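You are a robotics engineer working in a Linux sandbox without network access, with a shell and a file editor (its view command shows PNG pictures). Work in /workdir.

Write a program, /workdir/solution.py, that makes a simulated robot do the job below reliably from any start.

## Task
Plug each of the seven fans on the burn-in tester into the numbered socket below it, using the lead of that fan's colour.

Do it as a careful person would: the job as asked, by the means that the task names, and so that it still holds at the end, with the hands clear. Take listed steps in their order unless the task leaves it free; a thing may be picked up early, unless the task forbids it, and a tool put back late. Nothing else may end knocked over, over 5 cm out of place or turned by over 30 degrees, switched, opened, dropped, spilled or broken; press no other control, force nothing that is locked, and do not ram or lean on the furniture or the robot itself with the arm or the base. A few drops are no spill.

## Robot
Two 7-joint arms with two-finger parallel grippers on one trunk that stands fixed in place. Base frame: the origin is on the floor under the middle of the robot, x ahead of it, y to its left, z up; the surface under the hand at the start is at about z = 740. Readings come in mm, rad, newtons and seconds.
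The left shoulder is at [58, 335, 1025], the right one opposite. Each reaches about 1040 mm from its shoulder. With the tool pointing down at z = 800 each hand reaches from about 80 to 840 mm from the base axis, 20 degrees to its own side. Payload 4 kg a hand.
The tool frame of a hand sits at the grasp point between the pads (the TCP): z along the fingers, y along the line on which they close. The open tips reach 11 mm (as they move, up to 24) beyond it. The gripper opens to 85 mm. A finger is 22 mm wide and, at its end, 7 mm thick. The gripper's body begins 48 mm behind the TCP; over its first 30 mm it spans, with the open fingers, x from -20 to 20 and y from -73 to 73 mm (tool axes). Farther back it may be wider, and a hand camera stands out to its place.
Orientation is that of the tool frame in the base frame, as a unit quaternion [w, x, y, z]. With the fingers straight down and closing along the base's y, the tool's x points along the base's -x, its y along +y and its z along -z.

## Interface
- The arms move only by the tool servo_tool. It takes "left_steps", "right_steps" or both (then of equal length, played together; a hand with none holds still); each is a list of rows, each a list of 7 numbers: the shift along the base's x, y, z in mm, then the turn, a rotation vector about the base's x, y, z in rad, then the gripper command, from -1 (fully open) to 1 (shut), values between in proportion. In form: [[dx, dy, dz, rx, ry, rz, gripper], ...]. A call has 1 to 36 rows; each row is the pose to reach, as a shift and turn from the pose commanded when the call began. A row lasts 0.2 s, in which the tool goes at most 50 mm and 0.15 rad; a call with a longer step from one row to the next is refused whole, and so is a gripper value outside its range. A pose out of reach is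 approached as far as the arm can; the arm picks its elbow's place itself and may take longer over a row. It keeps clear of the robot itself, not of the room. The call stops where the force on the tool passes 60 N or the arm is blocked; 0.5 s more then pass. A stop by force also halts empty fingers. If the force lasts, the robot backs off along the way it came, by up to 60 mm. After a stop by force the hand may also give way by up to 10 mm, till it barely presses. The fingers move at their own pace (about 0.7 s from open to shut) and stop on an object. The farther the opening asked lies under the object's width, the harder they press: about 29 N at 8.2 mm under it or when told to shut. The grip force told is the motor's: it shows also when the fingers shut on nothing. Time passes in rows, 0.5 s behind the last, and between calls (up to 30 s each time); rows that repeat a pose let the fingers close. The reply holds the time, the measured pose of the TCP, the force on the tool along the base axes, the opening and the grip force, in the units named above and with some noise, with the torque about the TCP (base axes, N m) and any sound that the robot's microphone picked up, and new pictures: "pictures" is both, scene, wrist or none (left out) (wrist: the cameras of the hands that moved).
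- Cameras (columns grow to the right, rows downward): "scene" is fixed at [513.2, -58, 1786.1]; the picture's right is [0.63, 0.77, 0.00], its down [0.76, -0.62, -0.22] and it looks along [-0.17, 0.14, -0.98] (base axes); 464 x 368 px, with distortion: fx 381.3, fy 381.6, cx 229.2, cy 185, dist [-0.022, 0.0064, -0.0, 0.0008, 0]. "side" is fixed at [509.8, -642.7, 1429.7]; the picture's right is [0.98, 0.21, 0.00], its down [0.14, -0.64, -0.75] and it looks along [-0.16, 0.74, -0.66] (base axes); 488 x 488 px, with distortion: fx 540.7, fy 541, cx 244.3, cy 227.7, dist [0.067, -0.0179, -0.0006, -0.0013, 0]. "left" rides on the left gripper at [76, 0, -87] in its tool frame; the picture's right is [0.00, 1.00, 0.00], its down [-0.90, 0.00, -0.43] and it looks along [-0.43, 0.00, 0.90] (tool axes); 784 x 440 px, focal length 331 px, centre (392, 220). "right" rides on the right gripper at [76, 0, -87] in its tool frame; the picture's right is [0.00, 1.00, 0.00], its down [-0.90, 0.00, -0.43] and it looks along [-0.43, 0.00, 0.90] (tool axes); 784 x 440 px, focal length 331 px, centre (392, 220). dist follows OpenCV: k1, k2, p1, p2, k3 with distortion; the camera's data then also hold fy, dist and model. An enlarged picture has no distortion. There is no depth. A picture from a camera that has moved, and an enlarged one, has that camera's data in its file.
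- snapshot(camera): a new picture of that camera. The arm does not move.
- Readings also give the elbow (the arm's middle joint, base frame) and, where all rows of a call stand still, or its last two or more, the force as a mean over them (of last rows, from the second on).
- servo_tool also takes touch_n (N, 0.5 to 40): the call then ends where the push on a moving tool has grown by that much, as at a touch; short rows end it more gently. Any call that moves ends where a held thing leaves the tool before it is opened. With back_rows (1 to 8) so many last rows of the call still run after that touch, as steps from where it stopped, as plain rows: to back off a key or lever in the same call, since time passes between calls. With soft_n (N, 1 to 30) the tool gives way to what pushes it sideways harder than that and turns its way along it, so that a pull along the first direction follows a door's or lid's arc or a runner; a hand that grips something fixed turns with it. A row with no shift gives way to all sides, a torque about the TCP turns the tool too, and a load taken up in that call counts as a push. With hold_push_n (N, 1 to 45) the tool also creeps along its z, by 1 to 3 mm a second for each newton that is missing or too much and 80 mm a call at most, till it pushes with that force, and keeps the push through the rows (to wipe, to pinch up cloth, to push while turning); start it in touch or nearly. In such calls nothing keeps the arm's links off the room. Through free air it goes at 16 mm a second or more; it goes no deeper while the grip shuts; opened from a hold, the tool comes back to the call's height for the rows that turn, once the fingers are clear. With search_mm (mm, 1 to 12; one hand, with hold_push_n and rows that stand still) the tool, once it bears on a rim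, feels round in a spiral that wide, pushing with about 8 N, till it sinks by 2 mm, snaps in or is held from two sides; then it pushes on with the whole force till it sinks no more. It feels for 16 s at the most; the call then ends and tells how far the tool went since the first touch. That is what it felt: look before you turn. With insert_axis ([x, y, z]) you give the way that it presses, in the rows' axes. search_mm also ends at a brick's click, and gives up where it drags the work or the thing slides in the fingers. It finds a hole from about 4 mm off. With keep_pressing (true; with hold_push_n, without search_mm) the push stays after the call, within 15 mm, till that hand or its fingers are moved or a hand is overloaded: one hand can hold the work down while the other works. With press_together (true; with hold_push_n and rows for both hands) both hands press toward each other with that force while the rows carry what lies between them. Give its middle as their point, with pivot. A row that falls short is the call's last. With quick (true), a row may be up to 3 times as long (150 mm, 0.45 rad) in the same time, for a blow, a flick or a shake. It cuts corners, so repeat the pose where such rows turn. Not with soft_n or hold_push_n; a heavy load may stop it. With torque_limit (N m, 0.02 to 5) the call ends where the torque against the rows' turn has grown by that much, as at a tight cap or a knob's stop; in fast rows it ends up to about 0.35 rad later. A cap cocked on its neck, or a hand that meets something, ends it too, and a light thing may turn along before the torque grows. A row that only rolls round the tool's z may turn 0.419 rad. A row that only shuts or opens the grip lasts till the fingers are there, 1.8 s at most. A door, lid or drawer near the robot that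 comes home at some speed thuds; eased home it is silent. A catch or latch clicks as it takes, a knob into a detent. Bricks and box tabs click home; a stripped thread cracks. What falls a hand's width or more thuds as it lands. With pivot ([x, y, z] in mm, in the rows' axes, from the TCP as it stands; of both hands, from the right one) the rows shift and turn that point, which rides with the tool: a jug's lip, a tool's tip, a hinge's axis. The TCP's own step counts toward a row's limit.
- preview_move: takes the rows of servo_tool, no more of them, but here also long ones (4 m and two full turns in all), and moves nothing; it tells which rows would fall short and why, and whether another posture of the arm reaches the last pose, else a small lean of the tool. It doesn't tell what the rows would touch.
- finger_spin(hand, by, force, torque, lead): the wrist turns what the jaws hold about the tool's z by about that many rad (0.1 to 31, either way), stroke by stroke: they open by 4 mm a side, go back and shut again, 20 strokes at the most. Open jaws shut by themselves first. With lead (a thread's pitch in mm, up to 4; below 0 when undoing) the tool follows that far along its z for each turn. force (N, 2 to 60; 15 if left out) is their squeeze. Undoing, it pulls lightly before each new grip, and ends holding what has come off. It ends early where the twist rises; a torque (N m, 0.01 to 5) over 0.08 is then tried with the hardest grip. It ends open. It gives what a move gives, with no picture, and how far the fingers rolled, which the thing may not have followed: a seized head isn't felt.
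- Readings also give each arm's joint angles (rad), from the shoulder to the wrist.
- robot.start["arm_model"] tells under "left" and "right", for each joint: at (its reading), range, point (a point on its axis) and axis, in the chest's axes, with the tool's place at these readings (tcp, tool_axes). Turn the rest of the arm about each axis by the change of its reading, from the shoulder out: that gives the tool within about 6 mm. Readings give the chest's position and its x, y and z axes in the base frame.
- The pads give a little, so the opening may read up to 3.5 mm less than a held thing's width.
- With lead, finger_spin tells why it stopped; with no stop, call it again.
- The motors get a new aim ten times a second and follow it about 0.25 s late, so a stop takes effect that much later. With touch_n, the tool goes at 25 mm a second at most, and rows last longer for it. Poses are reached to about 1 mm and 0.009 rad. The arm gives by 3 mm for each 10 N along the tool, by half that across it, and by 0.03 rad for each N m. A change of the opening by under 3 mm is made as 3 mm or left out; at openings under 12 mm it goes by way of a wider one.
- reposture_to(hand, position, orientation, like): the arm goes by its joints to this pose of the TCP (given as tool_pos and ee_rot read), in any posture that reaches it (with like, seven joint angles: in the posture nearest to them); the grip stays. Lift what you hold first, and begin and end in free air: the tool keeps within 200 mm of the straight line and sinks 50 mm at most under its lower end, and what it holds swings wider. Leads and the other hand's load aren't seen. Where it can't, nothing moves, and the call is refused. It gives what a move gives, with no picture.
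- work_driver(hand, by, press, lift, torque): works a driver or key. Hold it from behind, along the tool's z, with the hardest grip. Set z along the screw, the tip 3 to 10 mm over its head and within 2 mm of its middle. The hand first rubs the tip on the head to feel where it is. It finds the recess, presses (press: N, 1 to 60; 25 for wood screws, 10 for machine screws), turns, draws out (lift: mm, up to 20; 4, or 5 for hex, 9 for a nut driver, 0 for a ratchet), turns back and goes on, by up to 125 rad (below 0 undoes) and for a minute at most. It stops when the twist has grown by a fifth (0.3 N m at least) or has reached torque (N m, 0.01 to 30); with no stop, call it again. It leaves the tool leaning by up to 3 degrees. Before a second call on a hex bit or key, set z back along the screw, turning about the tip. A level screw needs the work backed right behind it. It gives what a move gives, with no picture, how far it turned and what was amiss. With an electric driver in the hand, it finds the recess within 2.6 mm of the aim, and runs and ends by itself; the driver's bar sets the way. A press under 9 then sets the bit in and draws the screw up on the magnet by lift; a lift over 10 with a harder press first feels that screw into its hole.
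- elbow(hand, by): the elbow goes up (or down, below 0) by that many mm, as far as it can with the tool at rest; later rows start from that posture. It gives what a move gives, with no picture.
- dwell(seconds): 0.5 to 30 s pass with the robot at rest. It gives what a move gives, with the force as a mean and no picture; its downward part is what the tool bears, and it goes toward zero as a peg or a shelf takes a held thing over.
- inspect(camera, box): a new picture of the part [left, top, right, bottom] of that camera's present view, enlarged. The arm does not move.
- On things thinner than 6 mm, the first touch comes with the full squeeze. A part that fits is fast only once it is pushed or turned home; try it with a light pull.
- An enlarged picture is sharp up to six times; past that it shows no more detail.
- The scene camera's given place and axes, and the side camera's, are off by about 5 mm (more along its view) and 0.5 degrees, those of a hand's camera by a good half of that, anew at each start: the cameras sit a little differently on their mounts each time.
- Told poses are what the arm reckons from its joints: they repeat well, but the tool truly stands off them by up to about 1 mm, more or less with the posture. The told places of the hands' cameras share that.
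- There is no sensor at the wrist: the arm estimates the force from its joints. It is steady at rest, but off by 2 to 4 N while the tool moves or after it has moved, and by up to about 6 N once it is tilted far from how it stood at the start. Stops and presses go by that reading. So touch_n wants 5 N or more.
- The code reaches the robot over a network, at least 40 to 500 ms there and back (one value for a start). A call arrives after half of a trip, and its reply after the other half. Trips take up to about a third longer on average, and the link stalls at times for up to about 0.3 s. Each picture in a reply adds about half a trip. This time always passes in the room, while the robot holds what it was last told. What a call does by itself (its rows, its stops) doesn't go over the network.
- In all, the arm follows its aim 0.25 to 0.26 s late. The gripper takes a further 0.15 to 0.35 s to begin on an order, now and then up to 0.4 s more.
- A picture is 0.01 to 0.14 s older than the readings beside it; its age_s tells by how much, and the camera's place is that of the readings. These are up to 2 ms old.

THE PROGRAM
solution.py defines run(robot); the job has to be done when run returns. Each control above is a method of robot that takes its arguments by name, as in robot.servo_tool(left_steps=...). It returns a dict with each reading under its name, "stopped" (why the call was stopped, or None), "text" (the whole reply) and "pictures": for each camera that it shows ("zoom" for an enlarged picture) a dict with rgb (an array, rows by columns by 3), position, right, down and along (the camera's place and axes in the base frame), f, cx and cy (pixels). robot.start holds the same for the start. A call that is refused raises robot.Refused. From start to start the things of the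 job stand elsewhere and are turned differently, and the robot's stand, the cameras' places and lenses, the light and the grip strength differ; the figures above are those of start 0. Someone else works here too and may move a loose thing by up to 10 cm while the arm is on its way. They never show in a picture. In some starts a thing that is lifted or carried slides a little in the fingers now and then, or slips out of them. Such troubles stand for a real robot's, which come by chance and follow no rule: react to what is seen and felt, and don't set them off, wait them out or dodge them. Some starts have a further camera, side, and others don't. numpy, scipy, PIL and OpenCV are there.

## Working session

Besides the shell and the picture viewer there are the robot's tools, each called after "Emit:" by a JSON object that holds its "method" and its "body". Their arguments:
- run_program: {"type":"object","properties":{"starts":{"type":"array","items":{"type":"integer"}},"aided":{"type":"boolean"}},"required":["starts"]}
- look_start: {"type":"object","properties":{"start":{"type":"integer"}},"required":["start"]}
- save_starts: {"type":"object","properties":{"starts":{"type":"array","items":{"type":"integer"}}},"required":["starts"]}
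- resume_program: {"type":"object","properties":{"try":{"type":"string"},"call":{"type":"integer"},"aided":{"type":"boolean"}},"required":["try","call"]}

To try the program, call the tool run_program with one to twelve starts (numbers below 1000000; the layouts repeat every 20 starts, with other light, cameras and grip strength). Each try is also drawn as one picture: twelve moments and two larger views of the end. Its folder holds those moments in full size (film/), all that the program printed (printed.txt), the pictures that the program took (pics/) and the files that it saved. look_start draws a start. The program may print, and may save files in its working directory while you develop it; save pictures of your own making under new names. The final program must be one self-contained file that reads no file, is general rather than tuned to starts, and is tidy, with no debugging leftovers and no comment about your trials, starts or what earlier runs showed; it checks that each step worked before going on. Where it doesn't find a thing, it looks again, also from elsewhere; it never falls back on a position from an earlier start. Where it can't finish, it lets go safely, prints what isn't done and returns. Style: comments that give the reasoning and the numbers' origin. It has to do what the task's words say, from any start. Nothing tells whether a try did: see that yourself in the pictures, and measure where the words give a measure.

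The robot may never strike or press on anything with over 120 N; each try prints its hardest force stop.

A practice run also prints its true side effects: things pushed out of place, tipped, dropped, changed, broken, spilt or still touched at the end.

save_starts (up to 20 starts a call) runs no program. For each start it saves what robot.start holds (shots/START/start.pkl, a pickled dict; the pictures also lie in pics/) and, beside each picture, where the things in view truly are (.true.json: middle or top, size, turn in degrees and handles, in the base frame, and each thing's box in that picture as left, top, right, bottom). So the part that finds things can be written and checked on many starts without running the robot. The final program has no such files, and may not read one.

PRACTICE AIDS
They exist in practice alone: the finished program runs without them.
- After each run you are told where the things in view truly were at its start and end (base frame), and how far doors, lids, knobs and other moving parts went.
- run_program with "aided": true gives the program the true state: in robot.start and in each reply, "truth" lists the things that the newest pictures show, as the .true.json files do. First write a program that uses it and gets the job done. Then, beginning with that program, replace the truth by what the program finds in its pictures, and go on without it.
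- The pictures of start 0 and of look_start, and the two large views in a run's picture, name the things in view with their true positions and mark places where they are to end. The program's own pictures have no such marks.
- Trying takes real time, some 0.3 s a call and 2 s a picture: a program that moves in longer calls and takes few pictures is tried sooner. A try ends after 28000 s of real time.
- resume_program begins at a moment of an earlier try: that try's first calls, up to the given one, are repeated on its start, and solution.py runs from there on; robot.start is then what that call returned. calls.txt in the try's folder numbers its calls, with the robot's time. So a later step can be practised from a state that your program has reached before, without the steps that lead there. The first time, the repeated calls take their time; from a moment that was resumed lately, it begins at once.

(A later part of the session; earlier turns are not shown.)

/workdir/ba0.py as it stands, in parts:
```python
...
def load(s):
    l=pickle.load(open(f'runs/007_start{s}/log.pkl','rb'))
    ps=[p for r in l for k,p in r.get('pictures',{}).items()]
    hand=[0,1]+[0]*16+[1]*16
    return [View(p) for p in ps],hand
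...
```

```bash
cd /workdir && ls && wc -l src/*.py && cat src/a_head.py src/b_view.py
```

```text
ba0.pkl
ba0.py
ba1.pkl
ba1.py
fitdims.py
mont.py
pics
runs
shots
solution.py
src
start0
t_det.py
tri.py
v
vis0.py
xlib.py
   58 src/a_head.py
  198 src/b_view.py
  174 src/c_plug.py
  430 total
"""Plug the seven fans of the burn-in tester into their sockets.

Only the hand cameras are used. All places are in the tester's frame, in mm:
the origin lies on the table under socket 4, x runs into the panel, y to the
left and z up.
"""
from dataclasses import dataclass

import cv2
import numpy as np
from scipy.optimize import linear_sum_assignment
from scipy.spatial.transform import Rotation

# The tester, as triangulated from enlarged hand-camera pictures.
SOCKETS = np.array([[0.0, 240.0 - 80.0 * i, 31.0] for i in range(7)])
PORTS = SOCKETS + [49.6, -40.0, 52.0]   # each fan's port, above its socket
PANEL_TOP = 52.3                        # height of the panel's upper edge
PANEL_LENGTH, PANEL_MIDDLE = 600.0, -20.0
TABLE_Z = 740.0                         # base frame, from the robot's data sheet

# Hues of the leads and their fans in degrees; white has none.
HUES = {"pink": 346, "orange": 21, "yellow": 45, "green": 145,
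        "blue": 214, "purple": 266, "white": None}

# The gripper, from its data sheet.
FULL_OPENING = 85.0
FINGER_WIDTH, FINGER_THICKNESS = 22.0, 7.5
TOOL_DOWN = np.diag([-1.0, 1.0, -1.0])  # fingers down, closing along y


class Trouble(Exception):
    """A step did not work; the text says how that showed."""


def turn(yaw=0.0, pitch=0.0, roll=0.0):
    """Rotation matrix; a positive pitch lifts the x axis."""
    return Rotation.from_euler("ZYX", [yaw, -pitch, roll]).as_matrix()


def ramp(value, low, high):
    return np.clip((value - low) / (high - low), 0.0, 1.0)


def peak_offset(before, at, after):
    """Where a parabola through three evenly spaced values has its top."""
    return 0.5 * (before - after) / np.minimum(before - 2 * at + after, -1e-9)


def robust_solve(residuals, x, rounds):
    """Gauss-Newton on residuals in standard deviations; outliers lose weight."""
    for _ in range(rounds):
        r = residuals(x)
        jacobian = np.array([(residuals(x + 1e-5 * e) - r) / 1e-5 for e in np.eye(len(x))]).T
        weight = 1 / np.sqrt(1 + (r / 2) ** 2)
        x = x - np.linalg.lstsq(jacobian * weight[:, None], r * weight, rcond=None)[0]
    return x


# ---------------------------------------------------------------- pictures

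class View:
    """A hand-camera picture, placed in the frame given by `origin` and `axes`.

    `mount` corrects the camera's told pose: a shift and a turn in its own axes.
    """

    def __init__(self, picture, mount, origin, axes):
        self.picture = picture
        self.rgb = picture["rgb"]
        self.focal = picture["f"]
        self.centre = np.array([picture["cx"], picture["cy"]]) - 0.5  # to pixel indices
        told = np.array([picture["right"], picture["down"], picture["along"]])
        self.place = (picture["position"] + mount[:3] @ told - origin) @ axes
        self.axes = Rotation.from_rotvec(mount[3:]).as_matrix() @ told @ axes
        self.cache = {}

    def pixels(self, points):
        seen = (np.asarray(points, float) - self.place) @ self.axes.T
        return self.centre + self.focal * seen[..., :2] / np.maximum(seen[..., 2:], 1e-3)

    def on_plane(self, pixels, axis, value):
        """The points seen at these pixels whose coordinate `axis` is `value`."""
        flat = (np.asarray(pixels, float) - self.centre) / self.focal
        rays = flat @ self.axes[:2] + self.axes[2]
        return self.place + rays * ((value - self.place[axis]) / rays[..., axis:axis + 1])

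    def scale(self, point):
        """Pixels per mm at a point."""
        return self.focal / max((np.asarray(point) - self.place) @ self.axes[2], 1.0)

    def shows(self, point, margin):
        u, v = self.pixels(point)
        rows, columns = self.rgb.shape[:2]
        return margin < u < columns - margin and margin < v < rows - margin

    def sample(self, image, points):
        return read_pixels(image, self.pixels(points))

    def strength(self, colour):
        """How strongly each pixel shows a lead's colour, in grey levels.

        It is linear in the pixel's values, so a blurred edge stays in its place.
        """
        if colour not in self.cache:
            rgb = cv2.GaussianBlur(self.rgb.astype(np.float32), (0, 0), 0.6)
            if HUES[colour] is None:
                level = 2 * rgb.min(2) - rgb.max(2)
            else:
                along, across = chroma(rgb, HUES[colour])
                # 12 degrees of hue are free: the colour cast differs between cameras.
                level = along - 3 * np.maximum(abs(across) - 0.2 * along, 0)
            self.cache[colour] = np.maximum(level, 0).astype(np.float32)
        return self.cache[colour]

    def mask(self, colour):
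        """0 to 1: whether each pixel shows a lead's colour rather than the green table."""
        if "table" not in self.cache:
            hsv = cv2.cvtColor(self.rgb.astype(np.float32), cv2.COLOR_RGB2HSV)
            table = (abs(hsv[..., 0] - 155) < 35) & (hsv[..., 1] > 0.15) & (hsv[..., 2] > 35)
            table[:8, :8] = True    # never empty
            self.cache["table"] = (np.percentile(hsv[..., 2][table], 60),
                                   np.percentile(self.strength("green")[table], 60))
        brightness, greenness = self.cache["table"]
        # In full light a lead is at least twice as bright as the table, and the
        # green lead three times as green; the steps lie about half way.
        step = {"white": 1.35 * brightness, "green": 1.9 * greenness}.get(colour, 0.4 * brightness)
        return ramp(self.strength(colour), 0.75 * step, 1.25 * step).astype(np.float32)


def read_pixels(image, pixels):
    pixels = pixels.astype(np.float32)
    return cv2.remap(image, pixels[..., 0], pixels[..., 1], cv2.INTER_LINEAR)


def chroma(rgb, hue):
    """The parts of a colour's chroma along a hue and across it."""
    a = rgb[..., 0] - (rgb[..., 1] + rgb[..., 2]) / 2
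    b = (rgb[..., 1] - rgb[..., 2]) * 0.866
    cos, sin = np.cos(np.radians(hue)), np.sin(np.radians(hue))
    return a * cos + b * sin, b * cos - a * sin


def grid(xs, ys, zs):
    """Points of a plane along the axes: two ranges and one number."""
    return np.stack(np.meshgrid(xs, ys, zs, indexing="ij"), -1).squeeze()


# -------------------------------------------------------------- the tester

def find_panel_edge(views):
    """Place and yaw of the long edge between the dark panel and the light top.

    The views are in the base frame. Returns None unless most of the edge shows.
    """
    images = []
    for view in views:
        light = np.log(cv2.GaussianBlur(view.rgb.min(2).astype(np.float32), (0, 0), 1) + 15)
        valid = np.ones_like(light)
        valid[268:] = 0     # the open fingers begin at this row
        images.append(np.dstack([light * valid, valid]))
    plane = grid(np.arange(-250, 300, 2.0), np.arange(-600, 700, 2.0), 0.0)
    best_score, best = 0.4, None     # an edge seen whole scores 0.6
    for yaw in np.radians(np.arange(-15, 15.1, 0.5)):
        points = plane @ turn(yaw).T + [550, 0, TABLE_Z + PANEL_TOP]
        total = sum(view.sample(image, points) for view, image in zip(views, images))
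        seen = total[..., 1] > 0.99
        light = total[..., 0] / np.maximum(total[..., 1], 1e-3)
        rise = np.where(seen[4:] & seen[:-4], np.clip(light[4:] - light[:-4], 0, 1) - 0.4, 0)
        score = cv2.blur(rise, (int(PANEL_LENGTH / 2), 1), borderType=cv2.BORDER_CONSTANT)
        i, j = np.unravel_index(score.argmax(), score.shape)
        if score[i, j] > best_score:
            origin = points[i + 2, j] - turn(yaw) @ [0, PANEL_MIDDLE, PANEL_TOP]
            best_score, best = score[i, j], (origin, yaw)
    return best


def match_hole(view, hole, reach_y, reach_z):
    """Where an empty socket or port really shows, as a pixel, or None.

    The upright face round the expected place is resampled and compared with a
    drawing: a white frame and a bright rim round a socket, a dark slot for a port.
    """
    if not view.shows(hole, 12):
        return None
    step = 0.25
    is_socket = hole[2] < PANEL_TOP
    half_y, half_z = (18.0, 14.5) if is_socket else (8.0, 6.0)

    def face(y, z):
        return grid(0.0, np.arange(-y, y + step / 2, step), np.arange(-z, z + step / 2, step))

    def box(width, height):
        inside = ramp([width / 2, height / 2] - abs(face(half_y, half_z)[..., 1:]), -step / 2, step / 2)
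        return inside.prod(-1)

    if is_socket:
        drawing = box(31, 26) - box(28.6, 24) + box(14.6, 6.8) - 1.3 * box(13.4, 5.6)
    else:
        drawing = -box(9.5, 3.7)
    per_mm = np.linalg.norm(view.pixels(hole + np.eye(3)[1:]) - view.pixels(hole), axis=1)
    blur = 0.7 / per_mm / step      # the camera blurs by about 0.7 px
    drawing = cv2.GaussianBlur(drawing.astype(np.float32), (0, 0), sigmaX=blur[1], sigmaY=blur[0])
    seen = view.sample(view.rgb.astype(np.float32).mean(2), hole + face(half_y + reach_y, half_z + reach_z))
    fit = cv2.matchTemplate(seen, drawing, cv2.TM_CCOEFF_NORMED)
    i, j = np.unravel_index(fit.argmax(), fit.shape)
    inner = 0 < i < fit.shape[0] - 1 and 0 < j < fit.shape[1] - 1
    if not inner or fit[i, j] < (0.7 if is_socket else 0.82):
        return None
    shift = [0, (i + peak_offset(*fit[i - 1:i + 2, j])) * step - reach_y,
             (j + peak_offset(*fit[i, j - 1:j + 2])) * step - reach_z]
    return view.pixels(hole + shift)


def adjust_camera(pictures, origin, yaw):
    """Fit the camera's mount and the tester's pose to the holes in several pictures.

    Returns the mount, the origin, the yaw and how many holes fit within a pixel.
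    """
    holes = np.vstack([SOCKETS, PORTS])
    start = np.r_[np.zeros(6), origin, yaw]
    # Mount: a good half of 5 mm and 0.5 degrees (data sheet). Tester: the rough find.
    spread = np.r_[3, 3, 3, 0.006, 0.006, 0.006, 10, 20, 10, 0.03]

    def views(x):
        return [View(picture, x[:6], x[6:9], turn(x[9])) for picture in pictures]

    def misses(x):
        return np.concatenate([(view.pixels(holes[list(found)]) - np.reshape(list(found.values()), (-1, 2)))
                               for view, found in zip(views(x), sightings)])

    x = start
    for reach_y, reach_z, noise in ((25, 14, 2.0), (6, 6, 0.5), (3, 3, 0.3)):
        sightings = [{n: pixel for n, hole in enumerate(holes)
                      if (pixel := match_hole(view, hole, reach_y, reach_z)) is not None}
                     for view in views(x)]
        x = robust_solve(lambda x: np.r_[misses(x).ravel() / noise, (x - start) / spread], x, 8)
    return x[:6], x[6:9], x[9], int((np.linalg.norm(misses(x), axis=1) < 1).sum())


def fan_colours(views):
    """The colour name of each fan, read beside its port; every name is used once."""
    cost = np.zeros((7, 7))
    for i, port in enumerate(PORTS):
        # The empty port shows, so nothing hides that end face.
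        clear = [view for view in views if match_hole(view, port, 3, 3) is not None]
        if not clear:
            raise Trouble(f"fan {i + 1} was not seen")
        patch = port + grid(0.0, [-9.0, -7.0, 7.0, 9.0], [-3.0, 0.0, 3.0, 6.0])
        rgb = np.median([view.sample(view.rgb, patch) for view in clear], axis=(0, 1, 2))
        for j, hue in enumerate(HUES.values()):
            along, across = chroma(rgb / rgb.max(), hue or 0)
            wanted = 0.0 if hue is None else 0.4    # the fans are pastel
            cost[i, j] = (along - wanted) ** 2 + across ** 2
    return [list(HUES)[j] for j in linear_sum_assignment(cost)[1]]
```

```bash
cd /workdir && cat src/c_plug.py t_det.py xlib.py mont.py
```

```text
# --------------------------------------------------------------- the plugs

def ring(x, width, height, radius):
    """Corner points of a rounded rectangle across a plug's axis."""
    arc = np.linspace(0, np.pi / 2, 4)
    corner = np.c_[width / 2 - radius + radius * np.cos(arc), height / 2 - radius + radius * np.sin(arc)]
    points = np.vstack([corner * sign for sign in ([1, 1], [1, -1], [-1, 1], [-1, -1])])
    return np.c_[np.full(len(points), x), points]


class Kind:
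    """A plug's shape, measured in enlarged pictures. Its frame sits in the middle
    of the coloured body, with x toward the metal tip."""

    def __init__(self, name, length, width, height, tip, holes):
        self.name, self.length, self.width, self.height = name, length, width, height
        self.tip, self.holes = tip, holes
        front = self.front = length / 2
        self.body = np.vstack([ring(front, width - 1, height - 1, 2.3), ring(front - 0.5, width, height, 2.8),
                               ring(2 - front, width, height, 2.8), ring(-front, width - 4, height - 2.4, 2.2)])
        self.sleeve = np.vstack([ring(-front, 5.6, 5.6, 2.8), ring(-front - 8, 4.6, 4.6, 2.3)])
        self.cord = np.vstack([ring(-front - 8, 3.6, 3.6, 1.8), ring(-front - 16, 3.6, 3.6, 1.8)])
        self.metal = np.vstack([ring(front, width - 4.5, height / 2, 1), ring(front + tip, width - 4.5, height / 2, 1)])


WIDE = Kind("wide", 24.0, 17.0, 9.2, 8.5, SOCKETS)
SMALL = Kind("small", 22.0, 12.5, 8.3, 6.5, PORTS)


@dataclass
class Plug:
    colour: str
    kind: Kind
    pose: np.ndarray        # x, y, z, yaw, pitch, roll
    quality: float = 0.0    # the share of its outline that a picture confirmed

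    def points(self, own):
        """Points given in the plug's own frame."""
        return np.asarray(own, float) @ turn(*self.pose[3:]).T + self.pose[:3]


def outline(view, plug):
    """Points round a plug's outline in its own frame, with the picture's outward normals."""
    parts = []
    for corners, count in ((plug.kind.body, 72), (plug.kind.sleeve, 20)):
        pixels = view.pixels(plug.points(corners))
        order = cv2.convexHull(pixels.astype(np.float32), returnPoints=False)[:, 0]
        order = np.r_[order, order[0]]
        sides = np.diff(pixels[order], axis=0)
        lengths = np.linalg.norm(sides, axis=1)
        ends = np.cumsum(lengths)
        along = (np.arange(count) + 0.5) * ends[-1] / count
        side = np.searchsorted(ends, along)
        share = (1 - (ends[side] - along) / lengths[side])[:, None]
        points = corners[order[side]] * (1 - share) + corners[order[side + 1]] * share
        normals = sides[side][:, ::-1] * [1, -1] / lengths[side, None]
        parts.append((points, normals, pixels[order].astype(np.float32)))
    kept = []
    for (points, normals, _), (_, _, other) in (parts, parts[::-1]):
        # No edge shows where body, sleeve and cord run into each other.
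        margin = 0.7 * view.scale(plug.pose[:3])
        free = np.array([cv2.pointPolygonTest(other, tuple(p), True) < -margin
                         for p in view.pixels(plug.points(points))])
        free &= points[:, 0] > -plug.kind.front - 7.9
        kept.append((points[free], normals[free]))
    return [np.vstack(part) for part in zip(*kept)]


def find_edges(view, plug, reach):
    """Look along each outline normal, `reach` mm either way, for the colour's end.

    Returns the outline points, their normals, the edges' pixels, and which were found.
    """
    points, normals = outline(view, plug)
    pixels = view.pixels(plug.points(points))
    strength = view.strength(plug.colour)
    half = max(reach * view.scale(plug.pose[:3]), 1.5)
    steps = np.arange(-np.ceil(half) - 2.5, np.ceil(half) + 2.6, 0.5)
    profile = read_pixels(strength, pixels[:, None] + steps[:, None] * normals[:, None])
    fall = profile[:, :-4] - profile[:, 4:]     # over two pixels
    offsets = steps[2:-2]
    best = 3 + (fall * np.exp(-0.5 * (offsets / half) ** 2))[:, 3:-3].argmax(1)
    rows = np.arange(len(best))
    top = grid(np.linspace(-8, 8, 5), np.linspace(-3, 3, 3), plug.kind.height / 2)
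    level = np.median(view.sample(strength, plug.points(top)))
    found = (fall[rows, best] > max(0.1 * level, 6)) & (profile[rows, best + 7] < 0.7 * profile[rows, best - 3])
    fine = np.clip(peak_offset(fall[rows, best - 1], fall[rows, best], fall[rows, best + 1]), -1, 1)
    return points, normals, pixels + (offsets[best] + 0.5 * fine)[:, None] * normals, found


def fit_plug(views, guess, spread, reaches=(3.0, 1.5, 0.8)):
    """Refine a plug's pose on its outline in the views; `spread` says how far
    each number of the guess may be off."""
    plug = Plug(guess.colour, guess.kind, guess.pose)

    def misses(pose):
        moved = Plug(plug.colour, plug.kind, pose)
        return [((view.pixels(moved.points(points)) - pixels) * normals).sum(1)[found] / view.scale(pose[:3])
                for view, (points, normals, pixels, found) in zip(views, edges)]

    for reach in reaches:
        edges = [find_edges(view, plug, reach) for view in views]
        noise = 0.15 * reach
        plug.pose = robust_solve(
            lambda pose: np.r_[np.concatenate(misses(pose)) / noise, (pose - guess.pose) / spread], plug.pose, 4)
    plug.quality = min((abs(miss) < max(0.5, 0.8 / view.scale(plug.pose[:3]))).sum() / max(len(edge[0]), 1)
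                       for view, miss, edge in zip(views, misses(plug.pose), edges))
    return plug


LYING = np.array([5, 5, 0.3, 0.3, 0.02, 0.05])     # spread of a plug that lies on the table
GOOD = 0.6                                         # outline share from which a plug counts as seen


def paint(view, plug, parts, corner, shape):
    """A plug's parts as this view shows them on a 1 mm map of the plane z = 4."""
    image = np.zeros(shape, np.uint8)
    for part in parts:
        flat = view.on_plane(view.pixels(plug.points(part)), 2, 4.0)[:, 1::-1] - corner[::-1]
        cv2.fillConvexPoly(image, cv2.convexHull(np.round(flat * 8).astype(np.int32)), 1, shift=3)
    return image


class Map:
    """The table before the panel as one view shows it, a pixel to the mm."""

    def __init__(self, view, middle, half=(170, 260)):
        self.view = view
        self.corner = np.round(np.asarray(middle[:2]) - half)
        self.points = grid(*(c + np.arange(2 * h) for c, h in zip(self.corner, half)), 4.0)
        before_panel = self.points[..., 0] < -1
        self.masks = {colour: view.sample(view.mask(colour), self.points) * before_panel for colour in HUES}
        self.anything = np.max(list(self.masks.values()), axis=0)

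    def plugs(self, colour):
        """The plugs of a colour that lie on the table, the best first."""
        own = self.masks[colour]
        # A plug fills a 10 mm square; a cord, 3.6 mm thick, fills less than half of it.
        thick = cv2.GaussianBlur(cv2.blur(own, (10, 10)), (0, 0), 2)
        # Another lead may lie across a plug, so it counts neither for nor against.
        evidence = np.pad(np.maximum(own, 0.5 * self.anything), 45).astype(np.float32)
        found = []
        for _ in range(5):
            i, j = np.unravel_index(thick.argmax(), thick.shape)
            if thick[i, j] < 0.55:
                break
            cv2.circle(thick, (int(j), int(i)), 13, 0, -1)
            guesses = self.guess_poses(colour, evidence[i:i + 91, j:j + 91], self.points[i, j])
            found += [fit_plug([self.view], guess, LYING) for guess in guesses]
        kept = []
        for plug in sorted(found, key=lambda plug: -plug.quality):
            apart = all(np.linalg.norm(plug.pose[:2] - other.pose[:2]) > 11 for other in kept)
            if apart and plug.quality > 0.4:
                kept.append(plug)
        return kept

    def guess_poses(self, colour, window, middle):
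        """Per kind, the pose whose silhouette best covers a 91 mm window's colour."""
        guesses = []
        for kind in (WIDE, SMALL):
            best = (0.45, None)
            for yaw in np.radians(np.arange(-180, 180, 15)):
                plug = Plug(colour, kind, np.array([middle[0], middle[1], kind.height / 2, yaw, 0, 0]))
                inside = paint(self.view, plug, (kind.body, kind.sleeve, kind.cord), middle[:2] - 36, (73, 73))
                around = cv2.dilate(inside, np.ones((7, 7), np.uint8)) - inside
                kernel = inside / max(inside.sum(), 1) - around / max(around.sum(), 1)
                score = cv2.matchTemplate(window, kernel.astype(np.float32), cv2.TM_CCORR)
                if score.max() > best[0]:
                    plug.pose[:2] += np.array(np.unravel_index(score.argmax(), score.shape)) - 9
                    best = (score.max(), plug)
            guesses += [best[1]] if best[1] else []
        return guesses


import sys,pickle,time,json,glob
exec(''.join(open(f'src/{n}.py').read() for n in('a_head','b_view','c_plug')))
np.set_printoptions(precision=2,suppress=True,linewidth=170)
def draw(im,view,p,col=(255,0,0)):
    for part in (p.kind.body,p.kind.sleeve,p.kind.metal):
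        cv2.polylines(im,[(cv2.convexHull(view.pixels(p.points(part)).astype(np.float32))*16).astype(np.int32)],True,col,1,cv2.LINE_AA,4)
for s in (0,2,4,9):
    l=pickle.load(open(f'runs/007_start{s}/log.pkl','rb'))
    ps=[p for r in l for k,p in r.get('pictures',{}).items()]
    t=time.time(); e=find_panel_edge([View(p,np.zeros(6),np.zeros(3),np.eye(3)) for p in ps[:2]]); print(s,e,time.time()-t)
    if e is None: e=(np.array([634.,46,740]),0.)
    T=max((json.load(open(f))['things'] for f in glob.glob(f'shots/{s}/pics/*.true.json')),key=len)
    allv=[]
    for b in (2,18):
        t=time.time(); m,o,y,n=adjust_camera([ps[b+i] for i in (3,6,7,8,11)],*e); print(m*[1,1,1,57,57,57],o,y*57,n,time.time()-t)
        allv+=[View(ps[b+i],m,o,turn(y)) for i in (0,3,5,6,7,8,11)]
        for k in (0,):
            v=View(ps[b+k],m,o,turn(y)); t=time.time(); M=Map(v,[-120,v.place[1]])
            for c in HUES:
                for p in M.plugs(c):
                    ctr=turn(y)@p.points([(p.kind.tip-8)/2,0,0])+o
                    tt=min((t_ for t_ in T if 'plug' in t_['name']),key=lambda t_:np.linalg.norm(ctr-t_['centre']))
                    print('   ',c,p.kind.name,round(p.quality,2),p.pose[:3],np.degrees(p.pose[3:]).round(0),*((tt['name'],ctr-tt['centre'],round(np.degrees(p.pose[3])-tt['yaw']-90)) if np.linalg.norm(ctr-tt['centre'])<20 else ()))
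            print(time.time()-t)
    print(fan_colours(allv))
import numpy as np, pickle, cv2
from scipy.spatial.transform import Rotation as Rot
def R_of(q): return Rot.from_quat([q[1],q[2],q[3],q[0]]).as_matrix()
DOWN=np.diag([-1.,1,-1])
def pose(pitch=0,yaw=0): # pitch>0: fingers point forward
    return Rot.from_euler('z',yaw,degrees=True).as_matrix()@Rot.from_euler('y',-pitch,degrees=True).as_matrix()@DOWN
def G(mm): return 1-2*mm/85
class X:
    def __init__(s,robot): s.robot=robot; s.r=robot.start; s.log=[]; s.g={'left':-1,'right':-1}
    def show(s,h,r,tag=''):
        s.log.append(r); s.r=r
        extra=[l for l in r['text'].split('\n') if not l.startswith(('left','right','chest','time'))]
        print(file=open('trace.txt','a'),*(tag,h,r['time'],r[h+'_tool_pos'],r[h+'_ee_rot'],'F',r[h+'_force'],r.get(h+'_mean force'),'op',r[h+'_opening'],r[h+'_grasp_force'],r['stopped'],extra))
        pickle.dump(s.log,open('log.pkl','wb'))
        return r
    def go(s,h,p=None,R=None,g=None,pics='none',v=40,hold=2,d=None,tag='',**kw):
        r=s.r; p0=np.array(r[h+'_tool_pos']); R0=R_of(r[h+'_ee_rot'])
        if g is not None: s.g[h]=g
        if d is None: d=np.zeros(3) if p is None else np.array(p)-p0
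        d=np.array(d,float)
        w=np.zeros(3) if R is None else Rot.from_matrix(R@R0.T).as_rotvec()
        n=int(max(np.linalg.norm(d)/v,np.linalg.norm(w)/.12))+1
        rows=[list(d*i/n)+list(w*i/n)+[s.g[h]] for i in range(1,n+1)]; rows+=[rows[-1]]*hold
        return s.show(h,s.robot.servo_tool(**{h+'_steps':rows},pictures=pics,**kw),tag)
    def zoom(s,h,p,w=131):
        r=s.r; R=R_of(r[h+'_ee_rot']); c=np.array(r[h+'_tool_pos'])+R@[76,0,-87]
        q=np.array([[0,1,0],[-.9018,0,-.4323],[-.4323,0,.9018]])@R.T@(np.array(p)-c)
        u,v=np.array([392,220])+331.2*q[:2]/q[2]; hh=w*440/784
        u=np.clip(u,w/2,784-w/2); v=np.clip(v,hh/2,440-hh/2)
        z=s.robot.inspect(camera=h,box=[int(u-w/2),int(v-hh/2),int(u+w/2),int(v+hh/2)]); s.log.append(z)
        pickle.dump(s.log,open('log.pkl','wb'))
        return z
import sys,cv2,numpy as np,glob
# usage: mont.py out cols scale files...
out,cols,sc=sys.argv[1],int(sys.argv[2]),float(sys.argv[3]); fs=sys.argv[4:]
ims=[]
for f in fs:
    im=cv2.imread(f); W,H=int(784*sc),int(440*sc)
    k=min(W/im.shape[1],H/im.shape[0]); im=cv2.resize(im,None,fx=k,fy=k,interpolation=cv2.INTER_AREA)[:H,:W]
    c=np.zeros((H,W,3),np.uint8); c[:im.shape[0],:im.shape[1]]=im
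    cv2.putText(c,f.split('/')[-1][:-4],(3,14),0,.45,(0,255,255),1); ims.append(c)
while len(ims)%cols: ims.append(np.zeros_like(ims[0]))
cv2.imwrite(out,np.vstack([np.hstack(ims[i:i+cols]) for i in range(0,len(ims),cols)]))
```

```bash
cd /workdir && ls shots/0/pics runs/007_start0/pics | head -60; ls v | head -80; cat solution.py | head -60
```

```text
runs/007_start0/pics:
000_left.json
000_left.png
000_right.json
000_right.png
000_scene.json
000_scene.png
000_side.json
000_side.png
003_left.json
003_left.png
004_right.json
004_right.png
007_left.json
007_left.png
008_left.json
008_left.png
009_left.json
009_left.png
011_left.json
011_left.png
012_left.json
012_left.png
013_left.json
013_left.png
015_left.json
015_left.png
016_left.json
016_left.png
018_left.json
018_left.png
019_zoom.json
019_zoom.png
020_zoom.json
020_zoom.png
021_left.json
021_left.png
022_zoom.json
022_zoom.png
024_left.json
024_left.png
025_zoom.json
025_zoom.png
026_left.json
026_left.png
029_right.json
029_right.png
030_right.json
030_right.png
032_right.json
032_right.png
033_right.json
033_right.png
034_right.json
034_right.png
036_right.json
036_right.png
037_right.json
037_right.png
038_right.json
all_left.png
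all_right.png
all_scene.png
all_side.png
m.png
small.png
wide.png
import numpy as np, pickle, cv2
from scipy.spatial.transform import Rotation as Rot
def R_of(q): return Rot.from_quat([q[1],q[2],q[3],q[0]]).as_matrix()
DOWN=np.diag([-1.,1,-1])
def pose(pitch=0,yaw=0): # pitch>0: fingers point forward
    return Rot.from_euler('z',yaw,degrees=True).as_matrix()@Rot.from_euler('y',-pitch,degrees=True).as_matrix()@DOWN
def G(mm): return 1-2*mm/85
class X:
    def __init__(s,robot): s.robot=robot; s.r=robot.start; s.log=[]; s.g={'left':-1,'right':-1}
    def show(s,h,r,tag=''):
        s.log.append(r); s.r=r
        extra=[l for l in r['text'].split('\n') if not l.startswith(('left','right','chest','time'))]
        print(file=open('trace.txt','a'),*(tag,h,r['time'],r[h+'_tool_pos'],r[h+'_ee_rot'],'F',r[h+'_force'],r.get(h+'_mean force'),'op',r[h+'_opening'],r[h+'_grasp_force'],r['stopped'],extra))
        pickle.dump(s.log,open('log.pkl','wb'))
        return r
    def go(s,h,p=None,R=None,g=None,pics='none',v=40,hold=2,d=None,tag='',**kw):
        r=s.r; p0=np.array(r[h+'_tool_pos']); R0=R_of(r[h+'_ee_rot'])
        if g is not None: s.g[h]=g
        if d is None: d=np.zeros(3) if p is None else np.array(p)-p0
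        d=np.array(d,float)
        w=np.zeros(3) if R is None else Rot.from_matrix(R@R0.T).as_rotvec()
        n=int(max(np.linalg.norm(d)/v,np.linalg.norm(w)/.12))+1
        rows=[list(d*i/n)+list(w*i/n)+[s.g[h]] for i in range(1,n+1)]; rows+=[rows[-1]]*hold
        return s.show(h,s.robot.servo_tool(**{h+'_steps':rows},pictures=pics,**kw),tag)
    def zoom(s,h,p,w=131):
        r=s.r; R=R_of(r[h+'_ee_rot']); c=np.array(r[h+'_tool_pos'])+R@[76,0,-87]
        q=np.array([[0,1,0],[-.9018,0,-.4323],[-.4323,0,.9018]])@R.T@(np.array(p)-c)
        u,v=np.array([392,220])+331.2*q[:2]/q[2]; hh=w*440/784
        u=np.clip(u,w/2,784-w/2); v=np.clip(v,hh/2,440-hh/2)
        z=s.robot.inspect(camera=h,box=[int(u-w/2),int(v-hh/2),int(u+w/2),int(v+hh/2)]); s.log.append(z)
        pickle.dump(s.log,open('log.pkl','wb'))
        return z
def run(robot):
    x=X(robot); L='left'
    x.go('right',[300,-420,1040],pose(0))
    x.go(L,[450,108,850],pose(0))
    x.go(L,[490,108,835],pose(-10),hold=3,pics='wrist')
    x.zoom(L,[436,128,745],150); x.zoom(L,[434,88,745],150)
    x.go(L,[400,108,790],pose(0),hold=3,pics='wrist')
    x.zoom(L,[436,128,745]); x.zoom(L,[434,88,745])
    x.go(L,[400,80,900],pose(0,90))
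    x.go(L,[400,95,830],pose(30,90),hold=3,pics='wrist')
    x.zoom(L,[436,128,745]); x.zoom(L,[434,88,745])
    x.go(L,[400,-55,900],pose(0,90))
    x.go(L,[400,-55,900],pose(0,175))
    x.go(L,[380,-55,850],pose(30,175),hold=3,pics='wrist')
    x.zoom(L,[400,-33,745]); x.zoom(L,[408,-72,745])
```

View /workdir/start0/pics/000_side.png

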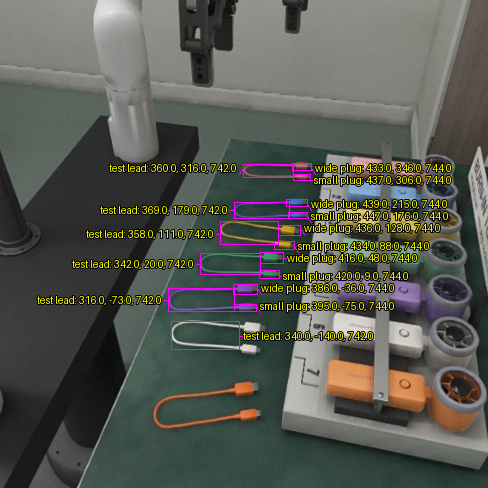

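```bash
cd /workdir && python -c "
import cv2
for f in ['all_left','all_right','all_scene','all_side']:
    print(f, cv2.imread('v/'+f+'.png').shape)
"; cat runs/008_start0/trace.txt 2>/dev/null | head; ls runs; python - <<'E'
import json,glob
for s in (1,4,5):
    T=max((json.load(open(f))['things'] for f in glob.glob(f'/workdir/shots/{s}/pics/*.true.json')),key=len)
    print(s,[(t['name'],t['centre'],t.get('yaw')) for t in T][:4])
E
```

```text
all_left (1375, 1960, 3)
all_right (1375, 1960, 3)
all_scene (2000, 1600, 3)
all_side (2000, 1600, 3)
 right 3.2 [299.8, -420.1, 1039.5] [0.0, -0.001, 1.0, 0.001] F [0.0, 1.0, -1.6] [-0.14, -0.02, -2.12] op 85.3 0.1 None []
 left 5.9 [450.1, 108.1, 849.6] [0.001, 0.0, 1.0, -0.001] F [-0.4, 0.1, -0.6] [-0.1, -0.33, -1.39] op 85.3 0.1 None []
 left 7.5 [490.0, 107.9, 835.2] [-0.088, 0.0, 0.996, 0.002] F [0.0, 0.7, 0.0] [0.3, 0.66, 0.35] op 85.3 0.2 None []
 left 9.9 [400.2, 108.1, 789.6] [0.0, -0.002, 1.0, -0.001] F [0.1, 0.0, -0.5] [-0.17, -0.11, -0.92] op 85.3 0.0 None []
 left 14.3 [399.7, 80.1, 900.5] [0.001, -0.705, 0.71, -0.001] F [-1.4, 0.3, 0.1] [-1.33, 0.36, 0.4] op 85.3 0.0 None []
 left 16.6 [400.3, 95.1, 830.3] [-0.183, 0.684, -0.682, -0.183] F [-1.0, 0.0, 0.0] [-0.79, -0.03, 0.13] op 85.3 0.1 None []
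 left 19.2 [399.5, -55.1, 900.2] [-0.001, -0.706, 0.708, 0.003] F [-0.7, 0.8, -1.0] [-0.82, 0.33, -0.85] op 85.3 0.1 None []
 left 22.8 [400.6, -55.2, 900.1] [-0.002, 0.999, -0.042, 0.004] F [-0.7, 0.3, 1.2] [-0.69, 0.29, 1.14] op 85.3 0.0 None []
 left 25.1 [379.6, -54.6, 849.5] [-0.009, 0.964, -0.043, -0.262] F [-1.1, -0.4, 0.2] [-1.09, -0.38, 0.06] op 85.3 0.1 None []
002_start1
003_start0
004_start0
005_start0
006_start0
007_start0
007_start2
007_start4
007_start9
008_start0
1 [('test lead', [295.0, 238.0, 743.0], None), ('wide plug', [375.0, 239.0, 744.0], -106.0), ('small plug', [360.0, 193.0, 745.0], -108.0), ('test lead', [356.0, 188.0, 742.0], None)]
4 [('test lead', [322.0, 401.0, 742.0], None), ('wide plug', [401.0, 396.0, 744.0], -109.0), ('small plug', [387.0, 358.0, 744.0], -109.0), ('test lead', [283.0, 247.0, 742.0], None)]
5 [('test lead', [365.0, 226.0, 742.0], None), ('wide plug', [441.0, 244.0, 744.0], -92.0), ('small plug', [440.0, 204.0, 744.0], -92.0), ('test lead', [310.0, 92.0, 742.0], None)]
```

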